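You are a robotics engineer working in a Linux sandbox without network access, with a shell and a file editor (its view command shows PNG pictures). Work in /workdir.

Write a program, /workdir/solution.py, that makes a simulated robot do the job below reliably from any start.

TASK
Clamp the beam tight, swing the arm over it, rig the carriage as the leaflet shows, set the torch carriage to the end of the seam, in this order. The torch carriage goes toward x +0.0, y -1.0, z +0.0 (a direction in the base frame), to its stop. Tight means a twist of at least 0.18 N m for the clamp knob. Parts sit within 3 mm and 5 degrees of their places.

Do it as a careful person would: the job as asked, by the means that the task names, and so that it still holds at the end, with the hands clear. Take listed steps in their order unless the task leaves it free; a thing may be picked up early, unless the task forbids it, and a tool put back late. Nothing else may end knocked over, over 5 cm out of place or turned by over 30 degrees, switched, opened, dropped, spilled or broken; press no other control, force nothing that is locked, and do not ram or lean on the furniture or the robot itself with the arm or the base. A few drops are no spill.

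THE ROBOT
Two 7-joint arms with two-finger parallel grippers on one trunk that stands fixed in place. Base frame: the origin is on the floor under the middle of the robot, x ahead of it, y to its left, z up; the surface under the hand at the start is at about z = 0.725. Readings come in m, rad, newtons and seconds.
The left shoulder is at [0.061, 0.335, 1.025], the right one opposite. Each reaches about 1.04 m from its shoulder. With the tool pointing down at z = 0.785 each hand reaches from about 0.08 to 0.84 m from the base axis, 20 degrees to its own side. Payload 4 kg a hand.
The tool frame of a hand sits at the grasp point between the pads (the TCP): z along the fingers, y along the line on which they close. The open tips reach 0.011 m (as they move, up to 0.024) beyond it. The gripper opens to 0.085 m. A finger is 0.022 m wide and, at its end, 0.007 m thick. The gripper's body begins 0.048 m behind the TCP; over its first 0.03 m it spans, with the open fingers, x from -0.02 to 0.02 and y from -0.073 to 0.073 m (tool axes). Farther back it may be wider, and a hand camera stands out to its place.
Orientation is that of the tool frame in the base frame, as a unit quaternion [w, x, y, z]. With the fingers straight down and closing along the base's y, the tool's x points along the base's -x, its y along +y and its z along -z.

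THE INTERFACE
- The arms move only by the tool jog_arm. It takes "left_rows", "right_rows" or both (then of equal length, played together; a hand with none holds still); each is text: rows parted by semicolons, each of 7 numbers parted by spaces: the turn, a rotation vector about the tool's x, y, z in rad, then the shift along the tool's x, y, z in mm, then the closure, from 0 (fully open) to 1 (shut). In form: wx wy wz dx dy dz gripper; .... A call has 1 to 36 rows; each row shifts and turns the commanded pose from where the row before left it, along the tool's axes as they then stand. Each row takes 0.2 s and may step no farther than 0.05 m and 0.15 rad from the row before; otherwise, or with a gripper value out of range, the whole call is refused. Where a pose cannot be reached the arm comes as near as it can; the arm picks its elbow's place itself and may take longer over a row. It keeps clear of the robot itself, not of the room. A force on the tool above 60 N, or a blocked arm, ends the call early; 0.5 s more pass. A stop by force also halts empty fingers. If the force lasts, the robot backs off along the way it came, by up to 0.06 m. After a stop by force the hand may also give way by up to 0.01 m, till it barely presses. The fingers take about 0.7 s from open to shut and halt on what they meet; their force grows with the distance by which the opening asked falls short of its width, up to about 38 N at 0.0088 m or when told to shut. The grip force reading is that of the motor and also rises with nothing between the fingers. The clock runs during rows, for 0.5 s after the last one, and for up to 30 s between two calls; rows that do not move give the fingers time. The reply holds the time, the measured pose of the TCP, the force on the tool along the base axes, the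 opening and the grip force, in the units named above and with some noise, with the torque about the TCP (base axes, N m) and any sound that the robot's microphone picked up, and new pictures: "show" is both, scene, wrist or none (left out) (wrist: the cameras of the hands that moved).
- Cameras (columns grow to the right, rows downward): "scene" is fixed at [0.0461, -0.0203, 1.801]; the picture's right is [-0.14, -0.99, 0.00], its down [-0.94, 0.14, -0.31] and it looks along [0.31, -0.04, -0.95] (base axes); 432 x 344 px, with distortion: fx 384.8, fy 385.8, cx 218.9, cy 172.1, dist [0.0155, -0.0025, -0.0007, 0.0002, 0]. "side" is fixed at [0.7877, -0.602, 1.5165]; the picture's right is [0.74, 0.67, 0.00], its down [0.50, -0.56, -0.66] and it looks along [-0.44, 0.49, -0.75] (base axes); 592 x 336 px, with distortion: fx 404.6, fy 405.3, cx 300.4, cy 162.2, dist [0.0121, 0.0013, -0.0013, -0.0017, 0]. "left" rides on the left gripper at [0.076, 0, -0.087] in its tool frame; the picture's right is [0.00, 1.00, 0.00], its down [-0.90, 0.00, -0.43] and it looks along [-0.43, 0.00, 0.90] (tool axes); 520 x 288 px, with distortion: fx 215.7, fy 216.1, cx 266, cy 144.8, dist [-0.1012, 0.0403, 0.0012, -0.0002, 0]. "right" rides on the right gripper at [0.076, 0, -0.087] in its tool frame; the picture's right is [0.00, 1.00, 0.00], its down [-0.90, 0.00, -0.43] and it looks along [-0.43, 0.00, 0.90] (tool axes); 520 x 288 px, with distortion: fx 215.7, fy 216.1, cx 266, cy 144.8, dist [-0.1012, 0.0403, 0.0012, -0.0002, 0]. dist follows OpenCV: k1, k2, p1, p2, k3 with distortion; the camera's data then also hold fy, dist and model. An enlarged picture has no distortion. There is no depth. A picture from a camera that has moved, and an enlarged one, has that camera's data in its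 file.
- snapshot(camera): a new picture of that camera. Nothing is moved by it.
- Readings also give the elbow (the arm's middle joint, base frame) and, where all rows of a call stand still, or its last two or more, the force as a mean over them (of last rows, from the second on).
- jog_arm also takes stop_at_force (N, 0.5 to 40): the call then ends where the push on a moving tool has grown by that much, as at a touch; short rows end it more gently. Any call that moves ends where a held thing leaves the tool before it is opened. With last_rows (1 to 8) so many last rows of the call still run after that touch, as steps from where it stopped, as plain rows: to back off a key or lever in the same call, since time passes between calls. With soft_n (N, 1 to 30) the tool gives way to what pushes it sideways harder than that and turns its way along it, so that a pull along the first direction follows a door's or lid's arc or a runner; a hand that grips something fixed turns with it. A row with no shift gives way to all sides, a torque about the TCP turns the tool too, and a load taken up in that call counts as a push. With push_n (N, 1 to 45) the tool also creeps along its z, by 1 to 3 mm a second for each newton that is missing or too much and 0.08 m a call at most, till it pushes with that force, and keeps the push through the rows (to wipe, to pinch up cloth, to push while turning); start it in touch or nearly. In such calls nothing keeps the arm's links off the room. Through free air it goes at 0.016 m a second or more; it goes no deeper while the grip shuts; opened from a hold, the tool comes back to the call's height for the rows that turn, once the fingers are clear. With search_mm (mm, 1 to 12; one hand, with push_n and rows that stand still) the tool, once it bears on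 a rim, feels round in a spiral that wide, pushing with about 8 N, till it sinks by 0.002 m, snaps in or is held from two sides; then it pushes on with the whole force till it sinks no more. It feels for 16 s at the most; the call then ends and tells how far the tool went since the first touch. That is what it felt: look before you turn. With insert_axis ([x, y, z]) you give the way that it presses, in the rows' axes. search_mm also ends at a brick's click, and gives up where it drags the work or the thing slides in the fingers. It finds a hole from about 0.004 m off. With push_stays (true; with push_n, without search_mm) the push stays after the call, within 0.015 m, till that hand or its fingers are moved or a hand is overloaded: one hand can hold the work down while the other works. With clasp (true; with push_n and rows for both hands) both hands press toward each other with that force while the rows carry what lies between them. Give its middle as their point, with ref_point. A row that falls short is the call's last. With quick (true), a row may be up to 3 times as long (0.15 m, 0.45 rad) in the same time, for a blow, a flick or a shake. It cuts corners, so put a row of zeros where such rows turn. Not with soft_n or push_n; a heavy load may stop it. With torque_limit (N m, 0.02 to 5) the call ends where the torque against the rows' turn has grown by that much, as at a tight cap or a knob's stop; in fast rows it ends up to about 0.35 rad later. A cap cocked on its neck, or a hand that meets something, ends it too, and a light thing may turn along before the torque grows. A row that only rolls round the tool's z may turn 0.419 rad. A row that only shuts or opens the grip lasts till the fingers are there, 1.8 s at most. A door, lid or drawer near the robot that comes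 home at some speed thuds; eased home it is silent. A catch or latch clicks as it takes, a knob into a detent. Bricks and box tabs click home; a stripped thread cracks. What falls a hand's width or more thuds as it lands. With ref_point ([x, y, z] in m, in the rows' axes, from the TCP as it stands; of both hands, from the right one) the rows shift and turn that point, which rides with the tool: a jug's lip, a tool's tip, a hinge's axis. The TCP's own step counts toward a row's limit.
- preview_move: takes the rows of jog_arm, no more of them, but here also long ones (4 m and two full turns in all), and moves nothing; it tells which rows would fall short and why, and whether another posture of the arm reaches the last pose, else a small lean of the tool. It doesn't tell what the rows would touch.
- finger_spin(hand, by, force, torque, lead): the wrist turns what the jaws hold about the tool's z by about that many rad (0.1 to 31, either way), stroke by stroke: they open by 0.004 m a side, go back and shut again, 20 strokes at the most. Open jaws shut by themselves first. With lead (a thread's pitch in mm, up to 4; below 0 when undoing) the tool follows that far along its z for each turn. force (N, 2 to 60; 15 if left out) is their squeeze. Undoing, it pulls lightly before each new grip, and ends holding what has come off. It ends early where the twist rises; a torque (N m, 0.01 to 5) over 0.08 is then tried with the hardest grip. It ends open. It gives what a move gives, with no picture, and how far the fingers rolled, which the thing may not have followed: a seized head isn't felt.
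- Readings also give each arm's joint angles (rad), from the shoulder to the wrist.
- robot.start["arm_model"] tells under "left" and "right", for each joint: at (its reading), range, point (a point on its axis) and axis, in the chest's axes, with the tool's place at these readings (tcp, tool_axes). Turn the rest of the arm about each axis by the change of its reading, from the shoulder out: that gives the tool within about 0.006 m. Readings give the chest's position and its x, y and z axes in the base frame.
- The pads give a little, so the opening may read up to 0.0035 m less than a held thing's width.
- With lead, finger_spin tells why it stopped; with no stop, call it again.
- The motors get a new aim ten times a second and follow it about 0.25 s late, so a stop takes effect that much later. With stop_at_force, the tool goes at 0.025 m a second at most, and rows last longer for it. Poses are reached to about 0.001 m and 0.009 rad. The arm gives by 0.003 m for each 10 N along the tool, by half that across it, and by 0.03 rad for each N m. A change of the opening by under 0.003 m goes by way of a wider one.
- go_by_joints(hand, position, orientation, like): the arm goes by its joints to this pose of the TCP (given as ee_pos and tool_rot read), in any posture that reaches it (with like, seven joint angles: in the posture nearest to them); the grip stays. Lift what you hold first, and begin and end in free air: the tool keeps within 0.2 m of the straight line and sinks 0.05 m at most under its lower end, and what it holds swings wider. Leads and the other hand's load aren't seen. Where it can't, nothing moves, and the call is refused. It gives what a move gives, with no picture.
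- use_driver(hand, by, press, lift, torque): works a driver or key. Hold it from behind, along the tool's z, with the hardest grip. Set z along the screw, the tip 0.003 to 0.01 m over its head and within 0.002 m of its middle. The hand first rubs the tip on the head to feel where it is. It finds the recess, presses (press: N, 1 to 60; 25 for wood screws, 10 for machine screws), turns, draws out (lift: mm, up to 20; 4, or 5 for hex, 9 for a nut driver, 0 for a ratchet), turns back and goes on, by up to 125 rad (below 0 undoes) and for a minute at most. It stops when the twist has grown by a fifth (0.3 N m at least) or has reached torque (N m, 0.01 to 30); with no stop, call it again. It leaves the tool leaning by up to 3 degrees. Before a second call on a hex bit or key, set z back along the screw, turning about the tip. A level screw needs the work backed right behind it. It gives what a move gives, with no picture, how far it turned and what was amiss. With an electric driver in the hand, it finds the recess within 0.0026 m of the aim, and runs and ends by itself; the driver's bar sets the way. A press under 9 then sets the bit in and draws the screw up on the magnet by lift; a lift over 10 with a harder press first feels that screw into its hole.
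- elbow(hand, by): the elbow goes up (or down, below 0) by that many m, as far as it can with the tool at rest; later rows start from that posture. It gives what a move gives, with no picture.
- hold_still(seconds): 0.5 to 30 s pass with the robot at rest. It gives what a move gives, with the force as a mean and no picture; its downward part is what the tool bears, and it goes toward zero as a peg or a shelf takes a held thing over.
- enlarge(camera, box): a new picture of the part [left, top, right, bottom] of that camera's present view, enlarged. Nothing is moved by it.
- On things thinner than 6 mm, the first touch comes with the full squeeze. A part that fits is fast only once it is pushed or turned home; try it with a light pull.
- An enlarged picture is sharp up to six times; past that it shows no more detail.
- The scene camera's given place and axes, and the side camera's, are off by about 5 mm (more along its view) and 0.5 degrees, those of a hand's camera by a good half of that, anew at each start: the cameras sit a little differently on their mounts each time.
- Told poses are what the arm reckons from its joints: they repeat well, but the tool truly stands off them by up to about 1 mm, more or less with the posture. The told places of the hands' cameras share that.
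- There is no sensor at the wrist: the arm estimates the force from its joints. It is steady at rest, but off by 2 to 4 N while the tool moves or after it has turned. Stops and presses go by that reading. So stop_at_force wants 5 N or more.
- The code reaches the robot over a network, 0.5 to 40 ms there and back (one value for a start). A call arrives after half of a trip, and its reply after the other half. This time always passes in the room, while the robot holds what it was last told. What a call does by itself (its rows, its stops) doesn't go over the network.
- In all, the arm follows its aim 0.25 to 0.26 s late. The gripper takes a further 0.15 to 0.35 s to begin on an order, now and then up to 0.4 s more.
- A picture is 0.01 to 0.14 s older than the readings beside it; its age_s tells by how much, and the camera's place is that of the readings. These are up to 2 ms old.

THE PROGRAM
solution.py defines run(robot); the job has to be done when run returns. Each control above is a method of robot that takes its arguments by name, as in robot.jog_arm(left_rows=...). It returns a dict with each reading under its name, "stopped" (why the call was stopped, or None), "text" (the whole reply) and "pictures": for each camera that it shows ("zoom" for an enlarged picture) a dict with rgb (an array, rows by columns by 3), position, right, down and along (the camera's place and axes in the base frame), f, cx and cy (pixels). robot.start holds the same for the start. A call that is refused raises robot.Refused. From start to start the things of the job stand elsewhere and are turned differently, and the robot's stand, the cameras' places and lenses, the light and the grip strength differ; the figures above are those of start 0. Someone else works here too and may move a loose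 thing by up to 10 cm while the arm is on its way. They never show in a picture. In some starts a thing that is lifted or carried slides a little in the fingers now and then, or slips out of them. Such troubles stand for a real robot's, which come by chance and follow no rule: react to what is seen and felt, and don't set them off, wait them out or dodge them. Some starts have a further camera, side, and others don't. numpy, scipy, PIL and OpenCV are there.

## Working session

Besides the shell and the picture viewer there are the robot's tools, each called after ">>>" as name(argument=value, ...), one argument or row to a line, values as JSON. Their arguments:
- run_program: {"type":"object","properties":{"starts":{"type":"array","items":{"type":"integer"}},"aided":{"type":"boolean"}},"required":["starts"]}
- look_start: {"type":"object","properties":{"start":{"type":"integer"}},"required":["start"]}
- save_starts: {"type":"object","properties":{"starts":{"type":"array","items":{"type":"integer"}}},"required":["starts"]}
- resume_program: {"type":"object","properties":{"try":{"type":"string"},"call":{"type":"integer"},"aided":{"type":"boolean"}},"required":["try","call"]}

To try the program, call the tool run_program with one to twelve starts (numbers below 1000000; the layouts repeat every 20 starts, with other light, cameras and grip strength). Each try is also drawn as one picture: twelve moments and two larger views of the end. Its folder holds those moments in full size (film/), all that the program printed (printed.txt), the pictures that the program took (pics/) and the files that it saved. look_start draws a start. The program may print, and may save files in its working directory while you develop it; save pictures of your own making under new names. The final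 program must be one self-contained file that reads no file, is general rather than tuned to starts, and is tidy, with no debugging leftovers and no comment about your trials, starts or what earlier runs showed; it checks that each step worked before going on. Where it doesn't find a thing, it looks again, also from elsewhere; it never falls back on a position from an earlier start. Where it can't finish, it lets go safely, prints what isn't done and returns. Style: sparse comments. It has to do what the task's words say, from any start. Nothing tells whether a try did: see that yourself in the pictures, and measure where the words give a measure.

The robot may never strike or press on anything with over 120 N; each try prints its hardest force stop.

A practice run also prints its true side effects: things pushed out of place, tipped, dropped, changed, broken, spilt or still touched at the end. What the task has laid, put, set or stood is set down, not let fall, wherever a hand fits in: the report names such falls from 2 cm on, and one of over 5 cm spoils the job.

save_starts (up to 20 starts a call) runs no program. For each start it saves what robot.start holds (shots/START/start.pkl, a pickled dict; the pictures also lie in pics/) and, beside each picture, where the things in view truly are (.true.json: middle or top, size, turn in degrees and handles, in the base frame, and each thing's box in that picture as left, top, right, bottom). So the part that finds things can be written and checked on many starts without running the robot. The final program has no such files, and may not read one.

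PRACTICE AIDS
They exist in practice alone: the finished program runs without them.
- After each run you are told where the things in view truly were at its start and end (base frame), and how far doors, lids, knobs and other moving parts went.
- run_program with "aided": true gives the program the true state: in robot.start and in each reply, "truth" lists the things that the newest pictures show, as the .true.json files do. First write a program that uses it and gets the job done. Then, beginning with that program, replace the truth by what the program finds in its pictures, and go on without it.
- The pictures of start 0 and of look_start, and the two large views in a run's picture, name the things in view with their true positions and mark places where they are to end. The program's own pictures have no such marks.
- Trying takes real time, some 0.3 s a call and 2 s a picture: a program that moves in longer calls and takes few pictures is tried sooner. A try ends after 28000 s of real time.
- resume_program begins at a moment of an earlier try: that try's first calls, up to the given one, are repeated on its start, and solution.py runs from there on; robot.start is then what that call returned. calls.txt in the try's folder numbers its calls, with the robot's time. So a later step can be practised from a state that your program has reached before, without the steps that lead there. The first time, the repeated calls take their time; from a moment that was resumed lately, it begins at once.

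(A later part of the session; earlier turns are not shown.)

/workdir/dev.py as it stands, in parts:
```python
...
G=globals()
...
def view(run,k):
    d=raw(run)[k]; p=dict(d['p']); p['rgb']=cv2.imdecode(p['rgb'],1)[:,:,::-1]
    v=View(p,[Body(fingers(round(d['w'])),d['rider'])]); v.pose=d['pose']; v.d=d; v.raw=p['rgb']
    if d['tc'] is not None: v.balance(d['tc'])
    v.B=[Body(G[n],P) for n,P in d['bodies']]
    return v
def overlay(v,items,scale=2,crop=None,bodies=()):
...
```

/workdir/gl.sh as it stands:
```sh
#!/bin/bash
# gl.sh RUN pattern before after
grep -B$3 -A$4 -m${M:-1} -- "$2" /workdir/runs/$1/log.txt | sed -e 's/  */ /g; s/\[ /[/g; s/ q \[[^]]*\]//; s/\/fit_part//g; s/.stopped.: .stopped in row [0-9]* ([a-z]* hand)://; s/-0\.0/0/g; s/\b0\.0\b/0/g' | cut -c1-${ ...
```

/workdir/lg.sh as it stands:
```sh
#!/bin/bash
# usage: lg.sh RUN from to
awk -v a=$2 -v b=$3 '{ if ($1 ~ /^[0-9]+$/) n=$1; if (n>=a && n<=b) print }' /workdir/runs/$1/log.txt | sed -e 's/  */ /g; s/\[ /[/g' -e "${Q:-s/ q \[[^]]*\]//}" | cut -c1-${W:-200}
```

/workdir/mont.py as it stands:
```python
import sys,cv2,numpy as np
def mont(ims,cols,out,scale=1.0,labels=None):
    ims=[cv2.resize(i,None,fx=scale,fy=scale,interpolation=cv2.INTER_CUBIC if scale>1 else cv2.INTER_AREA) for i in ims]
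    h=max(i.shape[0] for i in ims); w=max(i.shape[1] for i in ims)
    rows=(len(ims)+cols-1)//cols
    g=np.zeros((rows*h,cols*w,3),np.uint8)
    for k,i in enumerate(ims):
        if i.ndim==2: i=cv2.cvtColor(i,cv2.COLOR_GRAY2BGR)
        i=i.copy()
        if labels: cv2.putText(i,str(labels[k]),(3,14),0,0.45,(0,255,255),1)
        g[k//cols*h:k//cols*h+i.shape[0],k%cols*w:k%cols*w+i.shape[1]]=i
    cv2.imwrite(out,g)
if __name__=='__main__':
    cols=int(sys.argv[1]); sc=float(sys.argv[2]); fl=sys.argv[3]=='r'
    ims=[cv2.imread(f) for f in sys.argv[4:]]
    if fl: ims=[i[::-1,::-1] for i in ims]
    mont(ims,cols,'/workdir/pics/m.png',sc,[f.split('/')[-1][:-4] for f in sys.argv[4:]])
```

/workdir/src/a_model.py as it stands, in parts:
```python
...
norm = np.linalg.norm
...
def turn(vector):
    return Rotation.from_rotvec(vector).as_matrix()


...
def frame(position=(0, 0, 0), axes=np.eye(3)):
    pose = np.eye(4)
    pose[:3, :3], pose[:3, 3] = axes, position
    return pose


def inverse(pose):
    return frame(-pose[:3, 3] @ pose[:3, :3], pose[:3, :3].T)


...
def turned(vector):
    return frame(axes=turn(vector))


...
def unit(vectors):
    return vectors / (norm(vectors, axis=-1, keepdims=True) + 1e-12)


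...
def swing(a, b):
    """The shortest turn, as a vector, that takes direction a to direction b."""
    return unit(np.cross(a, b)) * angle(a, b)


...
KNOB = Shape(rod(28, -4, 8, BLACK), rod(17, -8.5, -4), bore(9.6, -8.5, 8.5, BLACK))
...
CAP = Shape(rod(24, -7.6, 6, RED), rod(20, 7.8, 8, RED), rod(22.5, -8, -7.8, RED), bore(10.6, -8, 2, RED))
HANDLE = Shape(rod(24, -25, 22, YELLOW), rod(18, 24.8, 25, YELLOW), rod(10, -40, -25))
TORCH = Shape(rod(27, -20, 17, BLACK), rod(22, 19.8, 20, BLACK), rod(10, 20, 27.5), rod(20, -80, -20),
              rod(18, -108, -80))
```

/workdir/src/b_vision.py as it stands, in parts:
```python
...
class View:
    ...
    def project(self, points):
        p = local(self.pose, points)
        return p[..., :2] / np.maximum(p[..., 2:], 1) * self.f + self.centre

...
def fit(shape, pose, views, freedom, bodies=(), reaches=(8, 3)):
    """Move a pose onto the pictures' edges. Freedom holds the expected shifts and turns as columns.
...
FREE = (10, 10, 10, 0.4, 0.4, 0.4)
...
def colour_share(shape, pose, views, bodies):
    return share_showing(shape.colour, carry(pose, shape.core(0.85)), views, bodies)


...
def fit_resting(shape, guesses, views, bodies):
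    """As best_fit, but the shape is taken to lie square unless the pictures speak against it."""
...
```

```bash
cd /workdir && sed -n 150,282p src/a_model.py; cat sv.py; python3 sv.py 024_start218 1 188 189 190 191
```

```text
    @lru_cache(None)
    def skin(self, spacing):
        """Points on the surface, and the colour of each."""
        points, colours = [], []
        for s in self.solids:
            if s.hollow:
                continue
            p = grid(*(spread(-h, h, spacing) for h in s.half)).reshape(-1, 3)
            p = p[(abs(p) > s.half - 1e-6).any(1)]
            if s.round:
                p[:, :2] = unit(p[:, :2]) * abs(p[:, :2]).max(1, keepdims=True)
            points.append(p + s.middle)
            colours += [s.colour] * len(p)
        return np.vstack(points), np.array(colours)

    def core(self, scale):
        """Points a little under the surface, where the shape has its main colour."""
        points, colours = self.skin(4)
        points = points[colours == self.colour]
        return points + (1 - scale) * (points.mean(0) - points)

    def distance(self, points):
        q = abs(points[:, None] - self.middle)
        q[:, self.round, 0] = np.hypot(q[:, self.round, 0], q[:, self.round, 1])
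        q -= self.half
        q[:, self.round, 1] = -1e3
        return (norm(np.maximum(q, 0), axis=2) + np.minimum(q.max(2), 0)).min(1)

    def hides(self, points, eye, grow, beyond):
        """Which points have the shape, made larger by grow, between them and the eye."""
        start, way = points[:, None] - self.middle, unit(eye - points)[:, None] + 1e-9
        half = np.maximum(self.half + grow, 0)
        ends = np.stack([(-half - start) / way, (half - start) / way])
        enter, leave = ends.min(0), ends.max(0)
        a, b = (way[..., :2] ** 2).sum(2), (way * start)[:, self.round, :2].sum(2)
        c = (start[:, self.round, :2] ** 2).sum(2) - half[self.round, 0] ** 2
        root = np.sqrt(np.maximum(b * b - a * c, 0))
        enter[:, self.round, :2] = ((-b - root) / a)[..., None]
        leave[:, self.round, :2] = ((-b + root) / a)[..., None]
        enter, leave = enter.max(2), leave.min(2)
        return ((leave > np.maximum(enter, beyond)) & (leave < norm(eye - points, axis=1)[:, None])).any(1)

    def outline(self, eye):
        """Edge points that face the eye, with their tangents, inward directions and colours."""
        rows = []

        def add(s, points, tangent, inward):
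            parts = np.broadcast_arrays(points + s.middle, tangent, inward)
            rows.append(np.c_[(*parts, np.full(len(points), s.colour))])

        def along(s, k):
            steps = spread(-s.half[k], s.half[k], min(self.spacing, max(2.5, s.half[k] / 4)))
            return np.outer((steps[1:] + steps[:-1]) / 2, np.eye(3)[k])

        for s in self.solids:
            if s.round:
                rim = circle(s.half[0], self.spacing)
                side = unit(np.cross(Z, eye - s.middle))
                sine = min(1, s.half[0] / (norm((eye - s.middle)[:2]) + 1e-9))
                for sign in (-1, 1):
                    inward = rim if s.hollow else -rim - sign * Z
                    add(s, rim * s.half[0] + sign * s.half[2] * Z, np.cross(Z, rim), inward)
                    if sine < 1 and not s.hollow:
                        out = sign * side * np.sqrt(1 - sine ** 2) + np.cross(side, Z) * sine
                        add(s, out * s.half[0] + along(s, 2), Z, -out)
            else:
                for k, a, b in product(range(3), (-1, 1), (-1, 1)):
                    out = np.roll([0, a, b], k)
                    add(s, out * s.half + along(s, k), np.eye(3)[k], -out)
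        rows = np.vstack(rows)
        rows = rows[~self.hides(rows[:, :3], eye, -0.15, 0)]
        return rows[:, :3], rows[:, 3:6], rows[:, 6:9], rows[:, 9].astype(int)


class Body:
    def __init__(self, shape, pose=None):
        self.shape, self.pose = shape, pose

    @property
    def position(self):
        return self.pose[:3, 3]


def gaps(points, bodies, limit):
    """The distance from each point to the nearest body, up to limit."""
    nearest = np.full(len(points), float(limit))
    for body in bodies:
        p = local(body.pose, points)
        near = ((p > body.shape.low - limit) & (p < body.shape.high + limit)).all(1)
        if near.any():
            nearest[near] = np.minimum(nearest[near], body.shape.distance(p[near]))
    return nearest


def both_ends(*solids):
    return [s._replace(middle=s.middle * [1, sign, 1]) for s in solids for sign in (-1, 1)]


BEAM_X, RAIL_X, STUD_X, STUD_Y = -49, 61, -80, 160
SPINDLE_Y, PIVOT_Y, SOCKET_Y, ARM_LENGTH, TRAVEL = 170, 110, 67, 110, 220
SCREWS = [(x, y, 14.1) for x in (-99, 26) for y in (-210, 210)]
TACKS = [(x, 0, 12.5) for x in (-129.6, -43.2, 43.2, 129.6)]

SCREW = Shape(rod(9, -0.2, 0), bore(4.3, -0.2, 0), spacing=1)
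PLATE = Shape(box(-114, 106, -225, 225, 0, 12, ORANGE), spacing=10)
SADDLE = [box(-61.5, -36.5, 140, 182, 12, 22), box(-61.5, -36.5, 182, 187, 12, 38),
          box(-68, -62.5, 144, 176, 12, 38), box(-35.5, -30, 144, 176, 12, 38)]
HEEL = [box(-110, -98, 144.5, 175.5, 12, 47), box(-110, -98, 144.5, 148.5, 47, 54),
        box(-110, -98, 171.5, 175.5, 47, 54)]
RAIL = [box(51, 71, -215, 215, 12, 28), box(49, 73, 205, 213, 12, 52), box(49, 73, -183, -175, 12, 52)]
RIG = Shape(*PLATE.solids, *RAIL, *both_ends(*SADDLE, *HEEL, rod(8, 12, 71, at=(STUD_X, STUD_Y))))
CARRIAGE = Shape(box(27, 95, 45, 205, 22, 52, BLUE), rod(10, 52, 97, at=(RAIL_X, SPINDLE_Y)),
                 rod(22, 52, 125, at=(RAIL_X, PIVOT_Y)), rod(32, 125, 147, BLUE, at=(RAIL_X, PIVOT_Y)),
                 rod(10, 147, 151, at=(RAIL_X, PIVOT_Y)), bore(11, 37, 52, at=(RAIL_X, SOCKET_Y)))
SWING_ARM = Shape(box(-8, 8, -94, -15, 128, 144, BLUE), rod(33, 129, 145, PALE, at=(0, -ARM_LENGTH)),
                  bore(21, 129, 145, PALE, at=(0, -ARM_LENGTH)))
BLOCK = Shape(box(-60, 60, -35, 35, -93, 0, WOOD), spacing=5)
LEAFLET = Shape(box(0, 325, -210, 210, -4, 0, PALE), spacing=12)
LEAFLET_SLOPE = np.radians(55)
TABLE_TOP = Shape(box(-3000, 3000, -3000, 3000, -500, 0))

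# A part's frame lies in the middle of what the fingers hold. They close along its y; z is up.
BEAM = Shape(box(-180, 180, -12.5, 12.5, -12.5, 12.5, STEEL),
             *(bore(6.5, 12.4, z, STEEL, at=(x, y)) for x, y, z in TACKS), spacing=8)
STRAP = Shape(box(-36, 36, -11, 11, -6, 6, RED), bore(10, -6, 6, RED))
KNOB = Shape(rod(28, -4, 8, BLACK), rod(17, -8.5, -4), bore(9.6, -8.5, 8.5, BLACK))
DISC = Shape(rod(40, -4.5, 4.5, PALE), rod(39, -5, 5, PALE), bore(11.4, -5, 5, PALE))
SPOOL = Shape(rod(57.6, 10.5, 13, BLACK), rod(54, -10.5, 10.5), rod(57.6, -13, -10.5, BLACK),
              bore(12, -13, 13, BLACK))
CAP = Shape(rod(24, -7.6, 6, RED), rod(20, 7.8, 8, RED), rod(22.5, -8, -7.8, RED), bore(10.6, -8, 2, RED))
HANDLE = Shape(rod(24, -25, 22, YELLOW), rod(18, 24.8, 25, YELLOW), rod(10, -40, -25))
TORCH = Shape(rod(27, -20, 17, BLACK), rod(22, 19.8, 20, BLACK), rod(10, 20, 27.5), rod(20, -80, -20),
              rod(18, -108, -80))
from dev import *
run=sys.argv[1]; sc=float(sys.argv[2]); ks=list(map(int,sys.argv[3:])); ims=[]
for k in ks:
    v=view(run,k); it=[(b.shape,b.pose) for b in v.B[4:] if b.shape is not LEAFLET]
    ims.append(overlay(v,it,sc))
mont(ims,int(1600/520/sc),'pics/m.png',1,ks)
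```

View /workdir/pics/m.png

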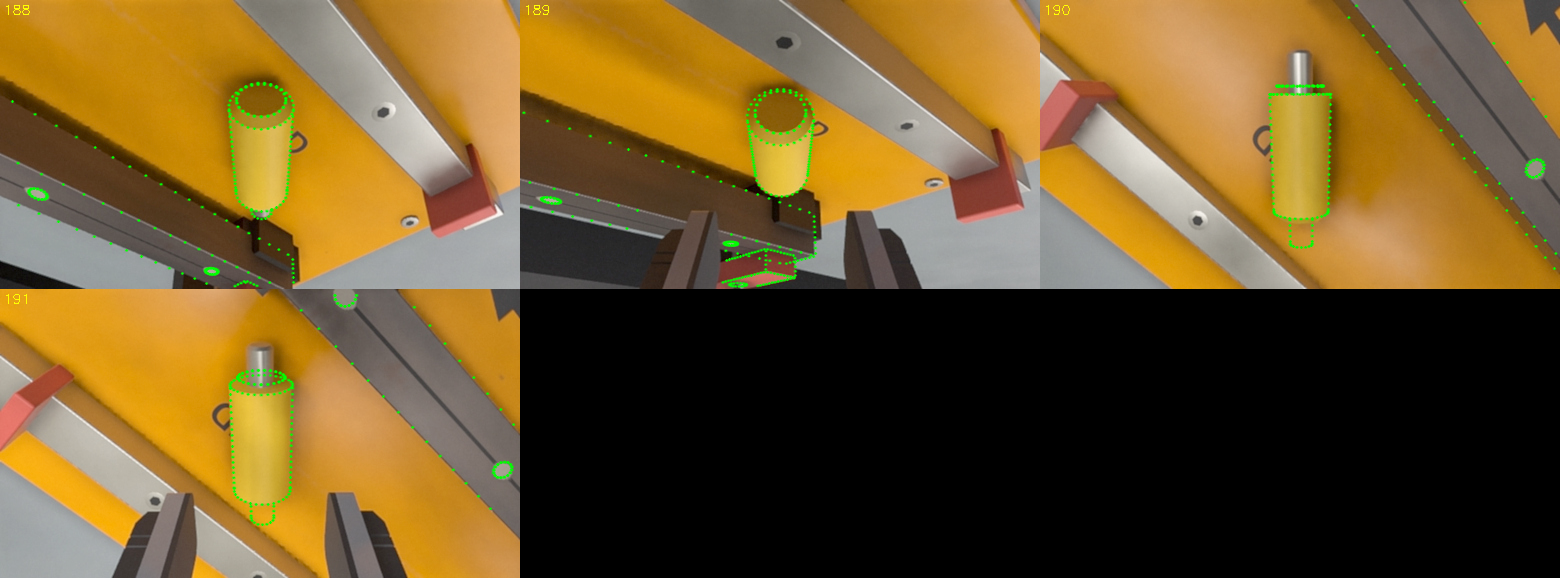

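```bash
cd /workdir && cat t22.py; sed -n 1,40p dev.py
```

```text
from dev import *
from multiprocessing import Pool
import re
N={'clamp knob':KNOB,'spool cap':CAP,'push handle':HANDLE,'torch':TORCH}
def one(r):
    out=[]; ks=[]
    for l in open(f'runs/{r}/log.txt'):
        m=re.match(r'\s*\d+ view (\d+)',l)
        if m: ks.append(int(m[1]))
        m=re.match(r'NOTE examine/(\w+)\S* (.*) q([\d.]+) True \[([^\]]*)\] z\[([^\]]*)\]',l)
        if not m or m[2] not in N: continue
        sh=N[m[2]]; V=[view(r,k) for k in ks[-2:]]; pos,z=(np.array(m[k].split(),float) for k in (4,5))
        B=[b for b in V[-1].B if not (b.shape is sh and norm(b.position-pos)<30)]
        P=frame(pos,turn(swing(Z,unit(z)+1e-6)))
        o=[fit_resting(sh,[g],V,B) for g in (P,P@turned(np.pi*X))]
        out.append((r,m[2],m[1],ks[-1],z[2]/57.3,o[0][1],o[1][1]))
    return out
R=sum(Pool(8).map(one,[r.split('/')[-1] for r in sys.argv[1:] if '219' not in r]),[])
for n in N:
  for w in ('approach','fit_part','tighten'):
    a=np.array([o[5:] for o in R if o[1]==n and o[2]==w])
    if len(a): print(n,w,len(a),'lowest q',np.sort(a[:,0])[:3],'lowest margins',np.sort(a[:,0]-a[:,1])[:5])
import os; os.environ['OMP_NUM_THREADS']=os.environ['OPENBLAS_NUM_THREADS']='1'
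import numpy as np, cv2, glob, time, pickle, sys
np.set_printoptions(suppress=True,linewidth=220,precision=2)
for f in sorted(glob.glob('/workdir/src/[a-y]_*.py')): exec(compile(open(f).read(),f,'exec'))
from mont import mont
G=globals()
@lru_cache(4)
def raw(run): return pickle.load(open(glob.glob(f'/workdir/runs/{run}/views.pkl')[-1],'rb'))
def view(run,k):
    d=raw(run)[k]; p=dict(d['p']); p['rgb']=cv2.imdecode(p['rgb'],1)[:,:,::-1]
    v=View(p,[Body(fingers(round(d['w'])),d['rider'])]); v.pose=d['pose']; v.d=d; v.raw=p['rgb']
    if d['tc'] is not None: v.balance(d['tc'])
    v.B=[Body(G[n],P) for n,P in d['bodies']]
    return v
def overlay(v,items,scale=2,crop=None,bodies=()):
    im=cv2.resize(np.ascontiguousarray(v.raw[:,:,::-1]),None,fx=scale,fy=scale,interpolation=cv2.INTER_CUBIC)
    im=(255*(im/255)**G.get('GAMMA',0.75)).astype(np.uint8)
    for sh,T in items:
        P=carry(T,sh.outline(local(T,v.eye))[0]); P=P[v.sees(P,bodies)]
        for u in (v.project(P)+.5)*scale-.5: cv2.circle(im,tuple(np.rint(u*8).astype(int)),6,(0,255,0),-1,cv2.LINE_AA,3)
    if crop:
        c=(v.project(items[0][1][:3,3])+.5)*scale-.5
        im=cv2.getRectSubPix(im,(crop,crop),(float(round(c[0])),float(round(c[1]))))
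    return im
def survey_views(r):
    V=[view(r,k) for k in range(10)]
    for v in V:
        d=[d for d in raw(r) if d['side']==v.d['side']][-1]
        mount=inverse(d['base']@camera_pose(d['p']))@d['pose']
        v.pose=d['base']@v.told@mount; v.balance(d['tc'])
    return V
def first_state(r):
    d=[d for d in raw(r) if 'explore' not in d['who']][0]
    return [Body(G[n],P) for n,P in d['bodies']]
```

```bash
cd /workdir && for r in 206:'lie still' 207:'not where' 205:'not where' 207:'no way'; do echo "== $r"; W=170 ./gl.sh 024_start${r%%:*} "${r#*:}" 40 14 | grep -v -e '^ *[0-9]* [0-9.]* [lr] ' | tail -17; done
```

```text
== 206:lie still
 412 view 78 approach/_put/_stage
 416 view 79 close_views/approach/_put
 420 view 80 approach/_put/_stage
NOTE examine/approach/_put clamp knob q0.57 True [139.1 -412.9 13.9] z[-14.0 -55.6 0] x165.9 d[1.2 5.9 0]
 424 view 81 close_views/approach/_put
 428 view 82 approach/_put/_stage
NOTE examine/approach/_put clamp knob q0.57 True [139.2 -412.7 13.9] z[-14.0 -55.6 0] x165.8 d[0.1 0.2 0]
 432 view 83 close_views/approach/_put
 436 view 84 approach/_put/_stage
NOTE examine/approach/_put clamp knob q0.56 True [139.3 -412.9 13.9] z[-14.2 -55.5 0] x165.7 d[0.1 -0.2 0]
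## 436 TROUBLE the clamp knob does not lie still
STAGED clamp knob [139.3 -412.9 13.9] z[-14.2 -55.5 0] x165.7
 440 view 85 look_around/hunt
 444 view 86 look_around/hunt
 448 view 87 look_around/hunt
 452 view 88 look_around/hunt
NOTE hunt/_fit_part clamp knob q0.67 True [137.8 -418.0 13.9] z[14.8 55.4 0] x-15.0 d[-1.5 -5.1 0.1]
== 207:not where
DONE _fit_part clamp knob
 401 view 79 approach/_put/_stage
 405 view 80 close_views/approach/_put
 409 view 81 approach/_put/_stage
NOTE examine/approach/_put clamp knob q0.82 True [194.6 -313.3 8.5] z[0 0 57.3] x125.2 d[1.1 0.7 0]
 417 view 82 check_hold/lower/_put
HOLD clamp knob view 82 sup 0.84 d [-0.3 0.4 1.4] deg [0 -1.3 0] foot [-0.4 0.4 1.2]
 423 view 83 _put/_stage/_fit_part
 427 view 84 close_views/_put/_stage
NOTE examine/_put/_stage clamp knob q0.21 False [137.3 -416.7 13.9] z[43.7 37.1 0] x-49.7 d[-2.6 3.6 0.2]
## 427 TROUBLE the clamp knob is not where it was
STAGED clamp knob [140.0 -420.3 13.7] z[-28.5 -49.7 0.1] x113.6
 431 view 85 look_around/hunt
 435 view 86 look_around/hunt
 439 view 87 look_around/hunt
 443 view 88 look_around/hunt
NOTE hunt/_fit_part clamp knob q0.63 True [128.0 -414.7 13.9] z[-26.0 -51.0 0] x-27.0 d[-12.0 5.6 0.2]
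== 205:not where
 324 view 66 approach/_fit_part
 328 view 67 close_views/approach
 332 view 68 approach/_fit_part
NOTE examine/approach clamp knob q0.85 True [59.8 420.4 13.9] z[14.7 55.4 0] x165.2 d[0.1 -0.1 0]
 340 view 69 check_hold/lower/insert
HOLD clamp knob view 69 sup 0.92 d [-1.5 -0.2 1.9] deg [0 6.2 0] foot [-0.9 -0.1 2.6]
 347 view 70 fit_part/_fit_part
 351 view 71 close_views/_fit_part
NOTE examine/_fit_part clamp knob q0.05 False [-81.3 160.1 75.6] z[0 0 57.3] x-179.9 d[-1.6 0.7 0.7]
## 351 TROUBLE the clamp knob is not where it was
PREVIEW can_follow/travel/go 16: joint 7 at its end (1 is at the shoulder); short by 0.005 m and 0.105 rad; another po
PREVIEW can_follow/travel/go 11: joint 7 at its end (1 is at the shoulder); short by 0.004 m and 0.297 rad; another po
 357 view 72 look_around/hunt
PREVIEW can_follow/travel/go 36: joint 6, 7 at its end (1 is at the shoulder); short by 0.002 m and 0.087 rad; another
PREVIEW can_follow/travel/go 17: joint 6, 7 at its end (1 is at the shoulder); short by 0.002 m and 0.262 rad; another
 363 view 73 look_around/hunt
 367 view 74 look_around/hunt
== 207:no way
## drag push handle
 904 view 168 sight_carriage/hunt
## by_joints
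 913 view 169 look_around/hunt
 917 view 170 look_around/hunt
 921 view 171 look_around/hunt
 925 view 172 look_around/hunt
NOTE hunt/_fit_part push handle q0.44 True [22.4 -75.4 24.0] z[2.4 57.3 0] x-2.4 d[-9.8 -5.8 0]
PLAN push handle right cost 4.1 seat False grasp [0 0 22.2] pick [22.4 -75.4 46.2] y-92 l0 put [8.0 -100.0 46.0] y-135 l0 43.1s
 929 view 173 approach/_fit_part
 933 view 174 close_views/approach
 937 view 175 approach/_fit_part
NOTE examine/approach push handle q0.44 True [24.0 -78.1 16.3] z[0.8 57.2 -2.4] x90.9 d[1.6 -2.7 -7.7]
## 937 TROUBLE there is no way to get at the push handle
 944 view 176 sight_carriage/hunt
## by_joints
 953 view 177 look_around/hunt
```

```bash
cd /workdir && W=170 ./lg.sh 024_start205 280 480 | grep -v -e '^ *[0-9]* [0-9.]* [lr] ' -e PREVIEW -e 'look_around' | cut -c1-150; cat > sv2.py <<'E'
from dev import *
ims=[];lab=[]
for a in sys.argv[2:]:
    run,k=a.split(':'); v=view(run,int(k)); sh=G[sys.argv[1]]
    it=[(b.shape,b.pose) for b in v.B if b.shape is sh]
    c=np.array(v.rgb.shape[1::-1])/2
    it.sort(key=lambda i:norm(v.project(i[1][:3,3])-c))
    ims.append(overlay(v,it[:1],2,260) if it else cv2.resize(overlay(v,[],1),(260,260))); lab.append(k)
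mont(ims,6,'pics/m.png',1,lab)
E
python3 sv2.py KNOB 024_start206:{79,80} 024_start205:{63,64,65,67,68,70,71}
```

```text
 281 view 57 close_views/approach/_put
 285 view 58 approach/_put/<lambda>
NOTE examine/approach/_put clamp knob q0.84 True [161.6 354.7 8.5] z[0.0 -0.0 57.3] x174.7 d[0.7 0.0 0.0]
 293 view 59 check_hold/lower/_put
HOLD clamp knob view 59 sup 0.80 d [-0.4 -0.2 0.6] deg [-0.0 -1.2 -0.0] foot [-0.5 -0.2 0.5]
 300 view 60 _put/<lambda>/_stage
 304 view 61 close_views/_put/<lambda>
NOTE examine/_put/<lambda> clamp knob q0.86 True [60.0 420.5 13.9] z[15.0 55.3 -0.0] x164.8 d[0.1 0.4 0.1]
STAGED clamp knob [60.0 420.5 13.9] z[15.0 55.3 -0.0] x164.8
NOTE hunt/fit_part/_fit_part clamp knob q0.65 True [59.7 420.5 13.9] z[14.6 55.4 0.0] x-14.7 d[-0.3 0.0 -0.0]
PLAN clamp knob left cost 12.2 seat True grasp [0.0 0.0 17.4] pick [62.4 430.8 27.7] y-105 l38 put [-93.8 160.0 78.1] y180 l52 0.7s
 324 view 66 approach/fit_part/_fit_part
 328 view 67 close_views/approach/fit_part
 332 view 68 approach/fit_part/_fit_part
NOTE examine/approach/fit_part clamp knob q0.85 True [59.8 420.4 13.9] z[14.7 55.4 -0.0] x165.2 d[0.1 -0.1 0.0]
 340 view 69 check_hold/lower/insert
HOLD clamp knob view 69 sup 0.92 d [-1.5 -0.2 1.9] deg [-0.0 6.2 -0.0] foot [-0.9 -0.1 2.6]
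 347 view 70 fit_part/_fit_part
 351 view 71 close_views/fit_part/_fit_part
NOTE examine/fit_part/_fit_part clamp knob q0.05 False [-81.3 160.1 75.6] z[-0.0 0.0 57.3] x-179.9 d[-1.6 0.7 0.7]
## 351 TROUBLE the clamp knob is not where it was
NOTE hunt/fit_part/_fit_part clamp knob q0.55 True [-99.1 151.4 72.2] z[-56.1 -11.9 0.0] x102.0 d[-19.4 -8.0 -2.7]
PLAN clamp knob left cost 12.0 seat True grasp [0.0 0.0 15.9] pick [-111.0 146.4 81.6] y5 l54 put [-89.7 160.0 80.1] y180 l38 1.1s
 375 view 76 approach/fit_part/_fit_part
NOTE refresh/approach/fit_part brake disc q0.00 False None 
NOTE refresh/approach/fit_part clamp knob q0.81 True [121.5 40.0 8.5] z[0.0 0.0 57.3] x94.9 d[-1.2 0.5 0.0]
NOTE refresh/approach/fit_part spool cap q0.00 False None 
PLAN clamp knob left cost 12.0 seat True grasp [0.0 0.0 15.9] pick [-111.0 146.4 81.6] y5 l54 put [-89.7 160.0 80.1] y180 l38 0.9s
 379 view 77 close_views/approach/fit_part
 385 view 78 approach/fit_part/_fit_part
NOTE examine/approach/fit_part clamp knob q0.79 True [-97.6 151.8 72.4] z[-56.3 -10.7 -0.0] x-79.3 d[1.5 0.4 0.2]
 394 view 79 check_hold/lower/insert
HOLD clamp knob view 79 sup 0.91 d [-0.6 -0.3 -0.9] deg [-0.0 -0.4 -0.0] foot [-0.7 -0.3 -0.9]
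 401 view 80 fit_part/_fit_part
 405 view 81 close_views/fit_part/_fit_part
NOTE examine/fit_part/_fit_part clamp knob q0.80 True [-79.5 160.5 74.7] z[0.0 0.0 57.3] x179.9 d[-0.9 0.6 1.3]
DONE _fit_part clamp knob
## nostage clamp knob
STAGED clamp knob [121.5 40.0 8.5] z[0.0 0.0 57.3] x94.9
NOTE hunt/fit_part/_fit_part clamp knob q0.80 True [122.7 39.1 8.5] z[0.0 -0.0 57.3] x94.9 d[1.2 -0.8 0.0]
PLAN clamp knob right cost 6.3 seat True grasp [-6.0 0.0 20.4] pick [131.2 37.6 28.0] y170 l8 put [-71.7 -162.2 87.0] y165 l7 2.1s
 430 view 86 approach/fit_part/_fit_part
NOTE refresh/approach/fit_part wire spool q0.00 False None 
 434 view 87 close_views/approach/fit_part
 438 view 88 approach/fit_part/_fit_part
NOTE examine/approach/fit_part clamp knob q0.86 True [122.5 39.4 8.5] z[-0.0 -0.0 57.3] x169.9 d[-0.2 0.3 -0.0]
 446 view 89 check_hold/lower/insert
HOLD clamp knob view 89 sup 0.86 d [-0.3 -0.7 0.4] deg [-0.0 -0.2 0.0] foot [-0.3 -0.7 0.4]
 456 view 90 fit_part/_fit_part
 460 view 91 close_views/fit_part/_fit_part
NOTE examine/fit_part/_fit_part clamp knob q0.83 True [-80.2 -159.8 74.7] z[0.0 0.0 57.3] x164.9 d[0.1 0.4 -0.4]
DONE _fit_part clamp knob
 464 view 92 sight_carriage/sight_swing/swing_over
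NOTE sight_swing/swing_over q0.69 True [61.0 109.7 0.0] z[0.0 0.0 57.3] x0.1 d[0.0 0.0 0.0]
 478 view 93 sight_carriage/sight_swing/swing_over
NOTE sight_swing/swing_over q0.80 True [61.0 109.9 0.0] z[0.0 0.0 57.3] x-90.0 d[0.0 0.0 0.0]
DONE swing_over ()
```

View /workdir/pics/m.png

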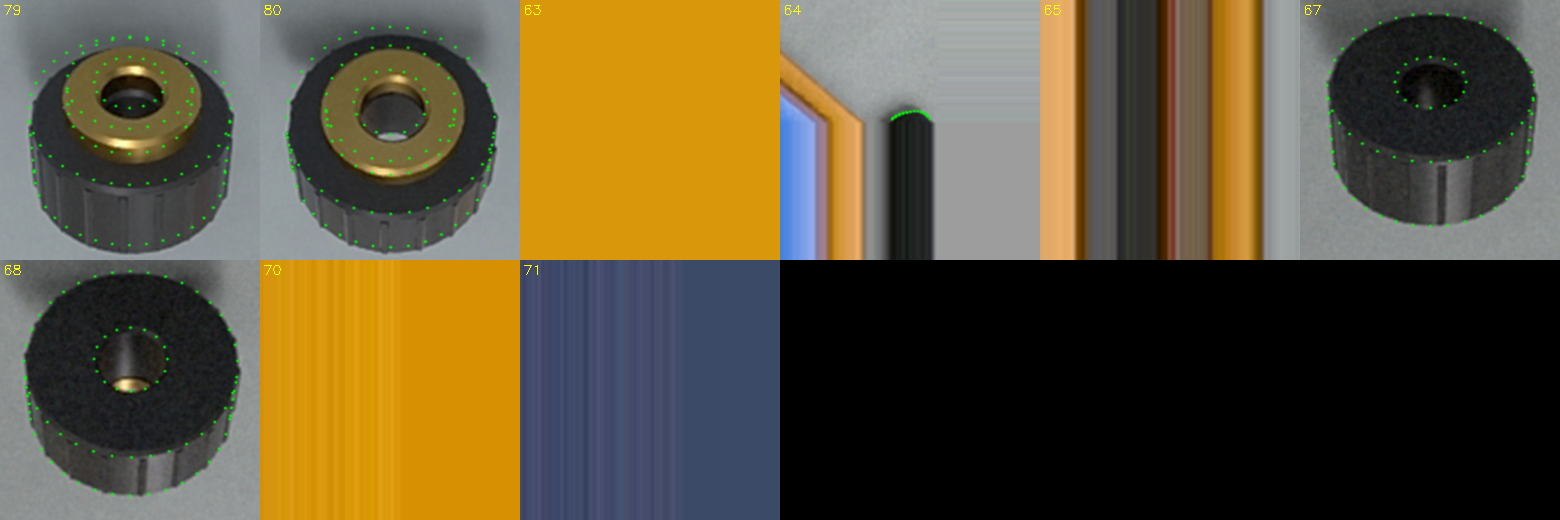

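```bash
cd /workdir && cat > t24.py <<'E'
from dev import *
from multiprocessing import Pool
import re
N={'clamp knob':KNOB,'spool cap':CAP,'push handle':HANDLE,'torch':TORCH}
def one(r):
    out=[]; ks=[]
    for l in open(f'runs/{r}/log.txt'):
        m=re.match(r'\s*\d+ view (\d+)',l)
        if m: ks.append(int(m[1]))
        m=re.match(r'NOTE (examine|hunt)/(\w+)\S* (.*) q([\d.]+) True \[([^\]]*)\] z\[([^\]]*)\]',l)
        if not m or m[3] not in N: continue
        sh=N[m[3]]; pos,z=(np.array(m[k].split(),float) for k in (5,6))
        if z[2]>50: continue
        n=4 if m[1]=='hunt' else 3 if sh is TORCH else 2
        V=[view(r,k) for k in ks[-n:]]
        B=[b for b in V[-1].B if not (b.shape is sh and norm(b.position-pos)<30)]
        P=frame(pos,turn(swing(Z,unit(z)+1e-6)))
        a=fit_resting(sh,[P],V,B)
        mid=frame(sh.middle[0])
        b=fit_resting(sh,[P@mid@turned(np.pi*X)@inverse(mid)],V,B)
        s=[ (0,0) if p is None else (fit(sh,p,V,FREE,B,(2,))[1],colour_share(sh,p,V,B)) for p,_ in (a,b)]
        out.append('%s %-11s %-7s %3d z%s q %.2f flip %.2f  sup/col %s'%(r[-3:],m[3],m[1],ks[-1],np.round(z[:2]),a[1],b[1],np.round(s,2).ravel()))
    return out
for l in sum(Pool(2).map(one,[r.split('/')[-1] for r in sys.argv[1:]]),[]): print(l)
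E
timeout 550 python3 t24.py runs/024_* > t24.out; wc -l t24.out; grep -v '^218 push' t24.out | awk '{k=$1 $2 $3 $4; if (c[k]++<3) print}'; grep '^218 push' t24.out | head -18
```

```text
191 t24.out
201 clamp knob  examine  84 z[-28.  50.] q 0.85 flip 0.60  sup/col [0.87 0.97 0.61 0.98]
201 clamp knob  hunt     88 z[-28.  50.] q 0.69 flip 0.59  sup/col [0.73 0.9  0.62 0.9 ]
201 clamp knob  examine  91 z[-28.  50.] q 0.87 flip 0.63  sup/col [0.88 0.99 0.63 0.99]
201 clamp knob  examine 100 z[16. 55.] q 0.88 flip 0.60  sup/col [0.89 0.99 0.61 0.99]
201 clamp knob  hunt    104 z[15. 55.] q 0.68 flip 0.54  sup/col [0.73 0.89 0.57 0.89]
201 spool cap   hunt    147 z[-0.  0.] q 0.73 flip 0.68  sup/col [0.77 1.   0.69 1.  ]
201 push handle examine 162 z[29. 50.] q 0.73 flip 0.67  sup/col [0.78 0.87 0.69 0.96]
201 push handle examine 165 z[29. 50.] q 0.74 flip 0.58  sup/col [0.74 1.   0.58 1.  ]
201 push handle examine 168 z[-0. 57.] q 0.39 flip 0.36  sup/col [0.44 0.84 0.38 0.93]
201 push handle hunt    173 z[ 0. 57.] q 0.46 flip 0.35  sup/col [0.52 0.82 0.4  0.82]
201 push handle hunt    178 z[ 0. 57.] q 0.47 flip 0.36  sup/col [0.52 0.82 0.4  0.83]
201 push handle hunt    183 z[-0. 57.] q 0.46 flip 0.35  sup/col [0.51 0.82 0.39 0.82]
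201 torch       examine 214 z[ 50. -29.] q 0.64 flip 0.36  sup/col [0.71 0.83 0.42 0.91]
201 torch       examine 218 z[ 49. -29.] q 0.57 flip 0.41  sup/col [0.65 0.98 0.41 1.  ]
201 torch       examine 221 z[ 50. -28.] q 0.65 flip 0.41  sup/col [0.65 0.98 0.42 1.  ]
201 torch       examine 225 z[-1. 57.] q 0.54 flip 0.38  sup/col [0.6  0.9  0.39 0.99]
201 torch       hunt    230 z[-1. 57.] q 0.58 flip 0.34  sup/col [0.68 0.9  0.37 0.87]
201 torch       hunt    235 z[-2. 57.] q 0.55 flip 0.35  sup/col [0.67 0.88 0.39 0.87]
201 torch       hunt    240 z[-1. 57.] q 0.59 flip 0.38  sup/col [0.69 0.91 0.41 0.9 ]
201 torch       hunt    245 z[-1. 57.] q 0.58 flip 0.37  sup/col [0.69 0.91 0.41 0.89]
201 torch       hunt    250 z[-1. 57.] q 0.56 flip 0.32  sup/col [0.66 0.89 0.35 0.86]
201 torch       hunt    255 z[-1. 57.] q 0.58 flip 0.35  sup/col [0.68 0.9  0.38 0.88]
201 torch       examine 259 z[-2. 57.] q 0.56 flip 0.30  sup/col [0.65 0.97 0.33 0.9 ]
201 torch       examine 263 z[-14. -56.] q 0.62 flip 0.34  sup/col [0.73 0.98 0.36 0.9 ]
201 torch       examine 268 z[-14. -56.] q 0.68 flip 0.37  sup/col [0.74 0.84 0.42 0.9 ]
205 clamp knob  examine  61 z[15. 55.] q 0.85 flip 0.66  sup/col [0.86 0.99 0.66 0.99]
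205 clamp knob  hunt     65 z[15. 55.] q 0.65 flip 0.54  sup/col [0.7  0.89 0.57 0.9 ]
205 clamp knob  examine  68 z[15. 55.] q 0.86 flip 0.66  sup/col [0.87 0.99 0.67 0.99]
205 clamp knob  hunt     75 z[-56. -12.] q 0.54 flip 0.45  sup/col [0.64 0.71 0.53 0.72]
205 clamp knob  examine  78 z[-56. -11.] q 0.80 flip 0.60  sup/col [0.85 0.97 0.62 0.97]
205 spool cap   examine 123 z[40. 41.] q 0.85 flip 0.61  sup/col [0.85 1.   0.62 1.  ]
205 spool cap   examine 126 z[41. 40.] q 0.67 flip 0.62  sup/col [0.81 0.98 0.65 0.99]
205 spool cap   examine 129 z[-0. -0.] q 0.77 flip 0.60  sup/col [0.83 0.95 0.67 0.94]
205 spool cap   hunt    134 z[-0.  0.] q 0.88 flip 0.60  sup/col [0.88 0.99 0.66 1.  ]
205 push handle examine 154 z[15. 55.] q 0.83 flip 0.68  sup/col [0.83 1.   0.69 1.  ]
205 push handle examine 157 z[15. 55.] q 0.77 flip 0.51  sup/col [0.77 1.   0.52 0.96]
205 push handle examine 160 z[ 0. 57.] q 0.68 flip 0.41  sup/col [0.68 0.99 0.42 0.95]
205 push handle hunt    165 z[ 0. 57.] q 0.51 flip 0.39  sup/col [0.54 0.89 0.42 0.88]
205 push handle hunt    170 z[ 0. 57.] q 0.52 flip 0.41  sup/col [0.54 0.92 0.43 0.91]
205 push handle hunt    175 z[ 0. 57.] q 0.55 flip 0.42  sup/col [0.57 0.94 0.45 0.92]
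205 torch       examine 206 z[15. 55.] q 0.67 flip 0.35  sup/col [0.73 0.84 0.43 0.91]
205 torch       examine 210 z[15. 55.] q 0.67 flip 0.37  sup/col [0.69 0.97 0.4  0.9 ]
205 torch       hunt    215 z[15. 55.] q 0.64 flip 0.34  sup/col [0.72 0.95 0.36 0.98]
205 torch       examine 219 z[14. 55.] q 0.70 flip 0.40  sup/col [0.73 0.92 0.44 0.97]
205 torch       examine 222 z[14. 55.] q 0.73 flip 0.42  sup/col [0.76 0.92 0.44 0.98]
206 clamp knob  examine  61 z[ 49. -30.] q 0.83 flip 0.56  sup/col [0.84 0.99 0.56 0.99]
206 clamp knob  hunt     65 z[ 48. -31.] q 0.68 flip 0.51  sup/col [0.73 0.88 0.54 0.88]
206 clamp knob  examine  68 z[ 49. -30.] q 0.82 flip 0.54  sup/col [0.84 0.99 0.56 0.99]
206 clamp knob  examine  77 z[14. 55.] q 0.81 flip 0.53  sup/col [0.83 1.   0.55 1.  ]
206 clamp knob  hunt     88 z[15. 55.] q 0.67 flip 0.54  sup/col [0.71 0.9  0.58 0.9 ]
206 push handle examine 138 z[-50. -29.] q 0.70 flip 0.57  sup/col [0.71 1.   0.58 1.  ]
206 push handle examine 141 z[-50. -29.] q 0.77 flip 0.49  sup/col [0.78 1.   0.51 0.94]
206 push handle examine 144 z[  0. -57.] q 0.61 flip 0.38  sup/col [0.62 0.98 0.37 0.92]
206 push handle hunt    149 z[  1. -57.] q 0.50 flip 0.41  sup/col [0.53 0.9  0.46 0.89]
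206 push handle hunt    154 z[  0. -57.] q 0.52 flip 0.41  sup/col [0.54 0.92 0.44 0.89]
206 push handle hunt    159 z[  0. -57.] q 0.53 flip 0.39  sup/col [0.55 0.94 0.41 0.91]
206 torch       examine 195 z[  0. -57.] q 0.67 flip 0.35  sup/col [0.72 0.87 0.41 0.94]
206 torch       examine 199 z[  0. -57.] q 0.59 flip 0.35  sup/col [0.69 0.97 0.38 0.91]
206 torch       examine 203 z[ -0. -57.] q 0.55 flip 0.34  sup/col [0.64 0.97 0.37 0.91]
206 torch       hunt    208 z[  1. -57.] q 0.56 flip 0.32  sup/col [0.64 0.94 0.36 0.88]
206 torch       hunt    213 z[  2. -57.] q 0.55 flip 0.33  sup/col [0.63 0.94 0.36 0.88]
206 torch       hunt    218 z[ -3. -57.] q 0.52 flip 0.38  sup/col [0.56 0.94 0.42 0.89]
206 torch       hunt    223 z[ -3. -57.] q 0.53 flip 0.39  sup/col [0.56 0.95 0.42 0.9 ]
206 torch       hunt    228 z[ -0. -57.] q 0.55 flip 0.34  sup/col [0.63 0.94 0.37 0.88]
206 torch       examine 232 z[  1. -57.] q 0.62 flip 0.33  sup/col [0.69 0.97 0.36 0.9 ]
206 torch       examine 236 z[  0. -57.] q 0.58 flip 0.33  sup/col [0.68 0.98 0.35 0.92]
206 torch       examine 241 z[ -0. -57.] q 0.62 flip 0.35  sup/col [0.67 0.85 0.39 0.93]
206 torch       examine 244 z[ -0. -57.] q 0.61 flip 0.37  sup/col [0.65 0.87 0.4  0.94]
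207 clamp knob  examine  68 z[ 55. -16.] q 0.83 flip 0.57  sup/col [0.84 1.   0.58 1.  ]
207 clamp knob  hunt     72 z[ 55. -15.] q 0.65 flip 0.54  sup/col [0.7  0.88 0.57 0.88]
207 clamp knob  examine  75 z[ 55. -15.] q 0.82 flip 0.55  sup/col [0.83 1.   0.56 1.  ]
207 clamp knob  hunt     88 z[-26. -51.] q 0.62 flip 0.51  sup/col [0.66 0.88 0.55 0.87]
207 clamp knob  examine  91 z[-25. -51.] q 0.81 flip 0.61  sup/col [0.84 0.99 0.63 0.99]
207 spool cap   hunt    126 z[0. 0.] q 0.70 flip 0.66  sup/col [0.75 1.   0.67 1.  ]
207 push handle examine 141 z[40. 41.] q 0.80 flip 0.70  sup/col [0.8  1.   0.69 1.  ]
207 push handle examine 144 z[40. 41.] q 0.71 flip 0.58  sup/col [0.71 1.   0.58 1.  ]
207 push handle examine 147 z[ 0. 57.] q 0.48 flip 0.45  sup/col [0.52 0.91 0.46 0.99]
207 push handle hunt    152 z[ 0. 57.] q 0.44 flip 0.35  sup/col [0.47 0.89 0.38 0.89]
207 push handle hunt    157 z[ 4. 57.] q 0.46 flip 0.36  sup/col [0.48 0.91 0.39 0.91]
207 push handle hunt    162 z[ 3. 57.] q 0.50 flip 0.40  sup/col [0.52 0.92 0.42 0.92]
207 torch       examine 206 z[30. 49.] q 0.63 flip 0.40  sup/col [0.69 0.83 0.44 0.91]
207 torch       examine 210 z[30. 49.] q 0.56 flip 0.47  sup/col [0.61 0.97 0.47 1.  ]
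207 torch       examine 213 z[30. 49.] q 0.56 flip 0.45  sup/col [0.61 0.98 0.45 0.99]
207 torch       examine 216 z[30. 49.] q 0.56 flip 0.47  sup/col [0.61 0.98 0.47 1.  ]
207 torch       hunt    221 z[30. 49.] q 0.60 flip 0.34  sup/col [0.65 0.95 0.37 0.91]
207 torch       examine 225 z[30. 49.] q 0.63 flip 0.41  sup/col [0.69 0.82 0.46 0.91]
207 torch       examine 228 z[30. 49.] q 0.64 flip 0.41  sup/col [0.68 0.89 0.48 0.96]
211 clamp knob  examine  61 z[16. 55.] q 0.84 flip 0.57  sup/col [0.85 0.99 0.58 0.99]
211 clamp knob  hunt     65 z[15. 55.] q 0.61 flip 0.49  sup/col [0.66 0.86 0.54 0.85]
211 clamp knob  examine  68 z[15. 55.] q 0.84 flip 0.59  sup/col [0.84 1.   0.59 1.  ]
211 push handle examine 125 z[-14.  56.] q 0.73 flip 0.58  sup/col [0.74 1.   0.59 1.  ]
211 push handle examine 128 z[-14.  56.] q 0.74 flip 0.57  sup/col [0.75 1.   0.57 1.  ]
211 push handle examine 131 z[ 0. 57.] q 0.55 flip 0.48  sup/col [0.57 0.94 0.49 1.  ]
211 push handle hunt    136 z[-0. 57.] q 0.49 flip 0.37  sup/col [0.53 0.9  0.4  0.89]
211 push handle hunt    141 z[ 1. 57.] q 0.52 flip 0.41  sup/col [0.54 0.93 0.42 0.93]
211 push handle hunt    146 z[ 1. 57.] q 0.55 flip 0.41  sup/col [0.58 0.94 0.44 0.92]
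211 torch       examine 177 z[-15.  55.] q 0.58 flip 0.41  sup/col [0.66 0.96 0.42 0.99]
211 torch       examine 181 z[-15.  55.] q 0.57 flip 0.45  sup/col [0.64 0.97 0.46 1.  ]
211 torch       examine 185 z[-0. 57.] q 0.54 flip 0.43  sup/col [0.6  0.92 0.45 0.99]
211 torch       hunt    190 z[ 1. 57.] q 0.55 flip 0.34  sup/col [0.64 0.92 0.36 0.92]
211 torch       hunt    195 z[ 2. 57.] q 0.55 flip 0.35  sup/col [0.64 0.92 0.38 0.9 ]
211 torch       hunt    200 z[-0. 57.] q 0.56 flip 0.41  sup/col [0.65 0.93 0.43 0.92]
211 torch       hunt    205 z[-1. 57.] q 0.55 flip 0.41  sup/col [0.65 0.94 0.43 0.92]
211 torch       hunt    210 z[-0. 57.] q 0.56 flip 0.32  sup/col [0.66 0.93 0.35 0.92]
211 torch       examine 214 z[ 1. 57.] q 0.57 flip 0.40  sup/col [0.62 0.92 0.42 0.99]
211 torch       examine 218 z[-14.  56.] q 0.57 flip 0.45  sup/col [0.64 0.97 0.47 1.  ]
211 torch       examine 223 z[-14.  56.] q 0.56 flip 0.39  sup/col [0.64 0.95 0.4  0.98]
218 clamp knob  examine  73 z[ 40. -41.] q 0.74 flip 0.51  sup/col [0.8  1.   0.54 1.  ]
218 clamp knob  hunt     77 z[ 41. -40.] q 0.64 flip 0.49  sup/col [0.69 0.87 0.52 0.88]
218 clamp knob  examine  80 z[ 40. -41.] q 0.83 flip 0.56  sup/col [0.85 0.99 0.57 0.99]
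218 clamp knob  examine  89 z[-15. -55.] q 0.81 flip 0.53  sup/col [0.82 0.99 0.54 0.99]
218 clamp knob  hunt     93 z[-16. -55.] q 0.69 flip 0.53  sup/col [0.73 0.9  0.56 0.9 ]
218 spool cap   hunt    133 z[-0. -0.] q 0.71 flip 0.63  sup/col [0.73 1.   0.64 1.  ]
218 push handle examine 148 z[29. 50.] q 0.78 flip 0.67  sup/col [0.8  0.98 0.68 0.99]
218 push handle examine 151 z[29. 50.] q 0.73 flip 0.57  sup/col [0.73 1.   0.58 1.  ]
218 push handle examine 154 z[ 0. 57.] q 0.46 flip 0.44  sup/col [0.5  0.88 0.45 0.98]
218 push handle hunt    159 z[ 0. 57.] q 0.45 flip 0.35  sup/col [0.49 0.88 0.38 0.88]
218 push handle hunt    164 z[ 1. 57.] q 0.48 flip 0.37  sup/col [0.5  0.9  0.39 0.89]
218 push handle hunt    169 z[ 1. 57.] q 0.51 flip 0.40  sup/col [0.54 0.93 0.42 0.92]
218 push handle hunt    174 z[ 1. 57.] q 0.51 flip 0.39  sup/col [0.53 0.94 0.41 0.93]
218 push handle hunt    179 z[ 1. 57.] q 0.48 flip 0.36  sup/col [0.52 0.89 0.38 0.89]
218 push handle examine 182 z[ 0. 57.] q 0.58 flip 0.31  sup/col [0.61 0.91 0.34 0.82]
218 push handle examine 185 z[41. 40.] q 0.53 flip 0.28  sup/col [0.57 0.89 0.33 0.87]
218 push handle examine 189 z[-41. -40.] q 0.44 flip 0.41  sup/col [0.48 0.83 0.5  0.67]
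218 push handle examine 191 z[41. 40.] q 0.57 flip 0.33  sup/col [0.6  0.91 0.36 0.91]
218 push handle examine 193 z[-41. -40.] q 0.45 flip 0.41  sup/col [0.49 0.83 0.5  0.67]
218 push handle examine 196 z[41. 40.] q 0.57 flip 0.32  sup/col [0.6  0.93 0.34 0.85]
218 push handle examine 198 z[-41. -40.] q 0.43 flip 0.40  sup/col [0.48 0.82 0.5  0.66]
218 push handle examine 200 z[41. 40.] q 0.58 flip 0.33  sup/col [0.61 0.92 0.36 0.83]
218 push handle examine 203 z[-41. -40.] q 0.43 flip 0.40  sup/col [0.48 0.83 0.5  0.67]
218 push handle examine 205 z[41. 40.] q 0.58 flip 0.32  sup/col [0.61 0.92 0.35 0.83]
```

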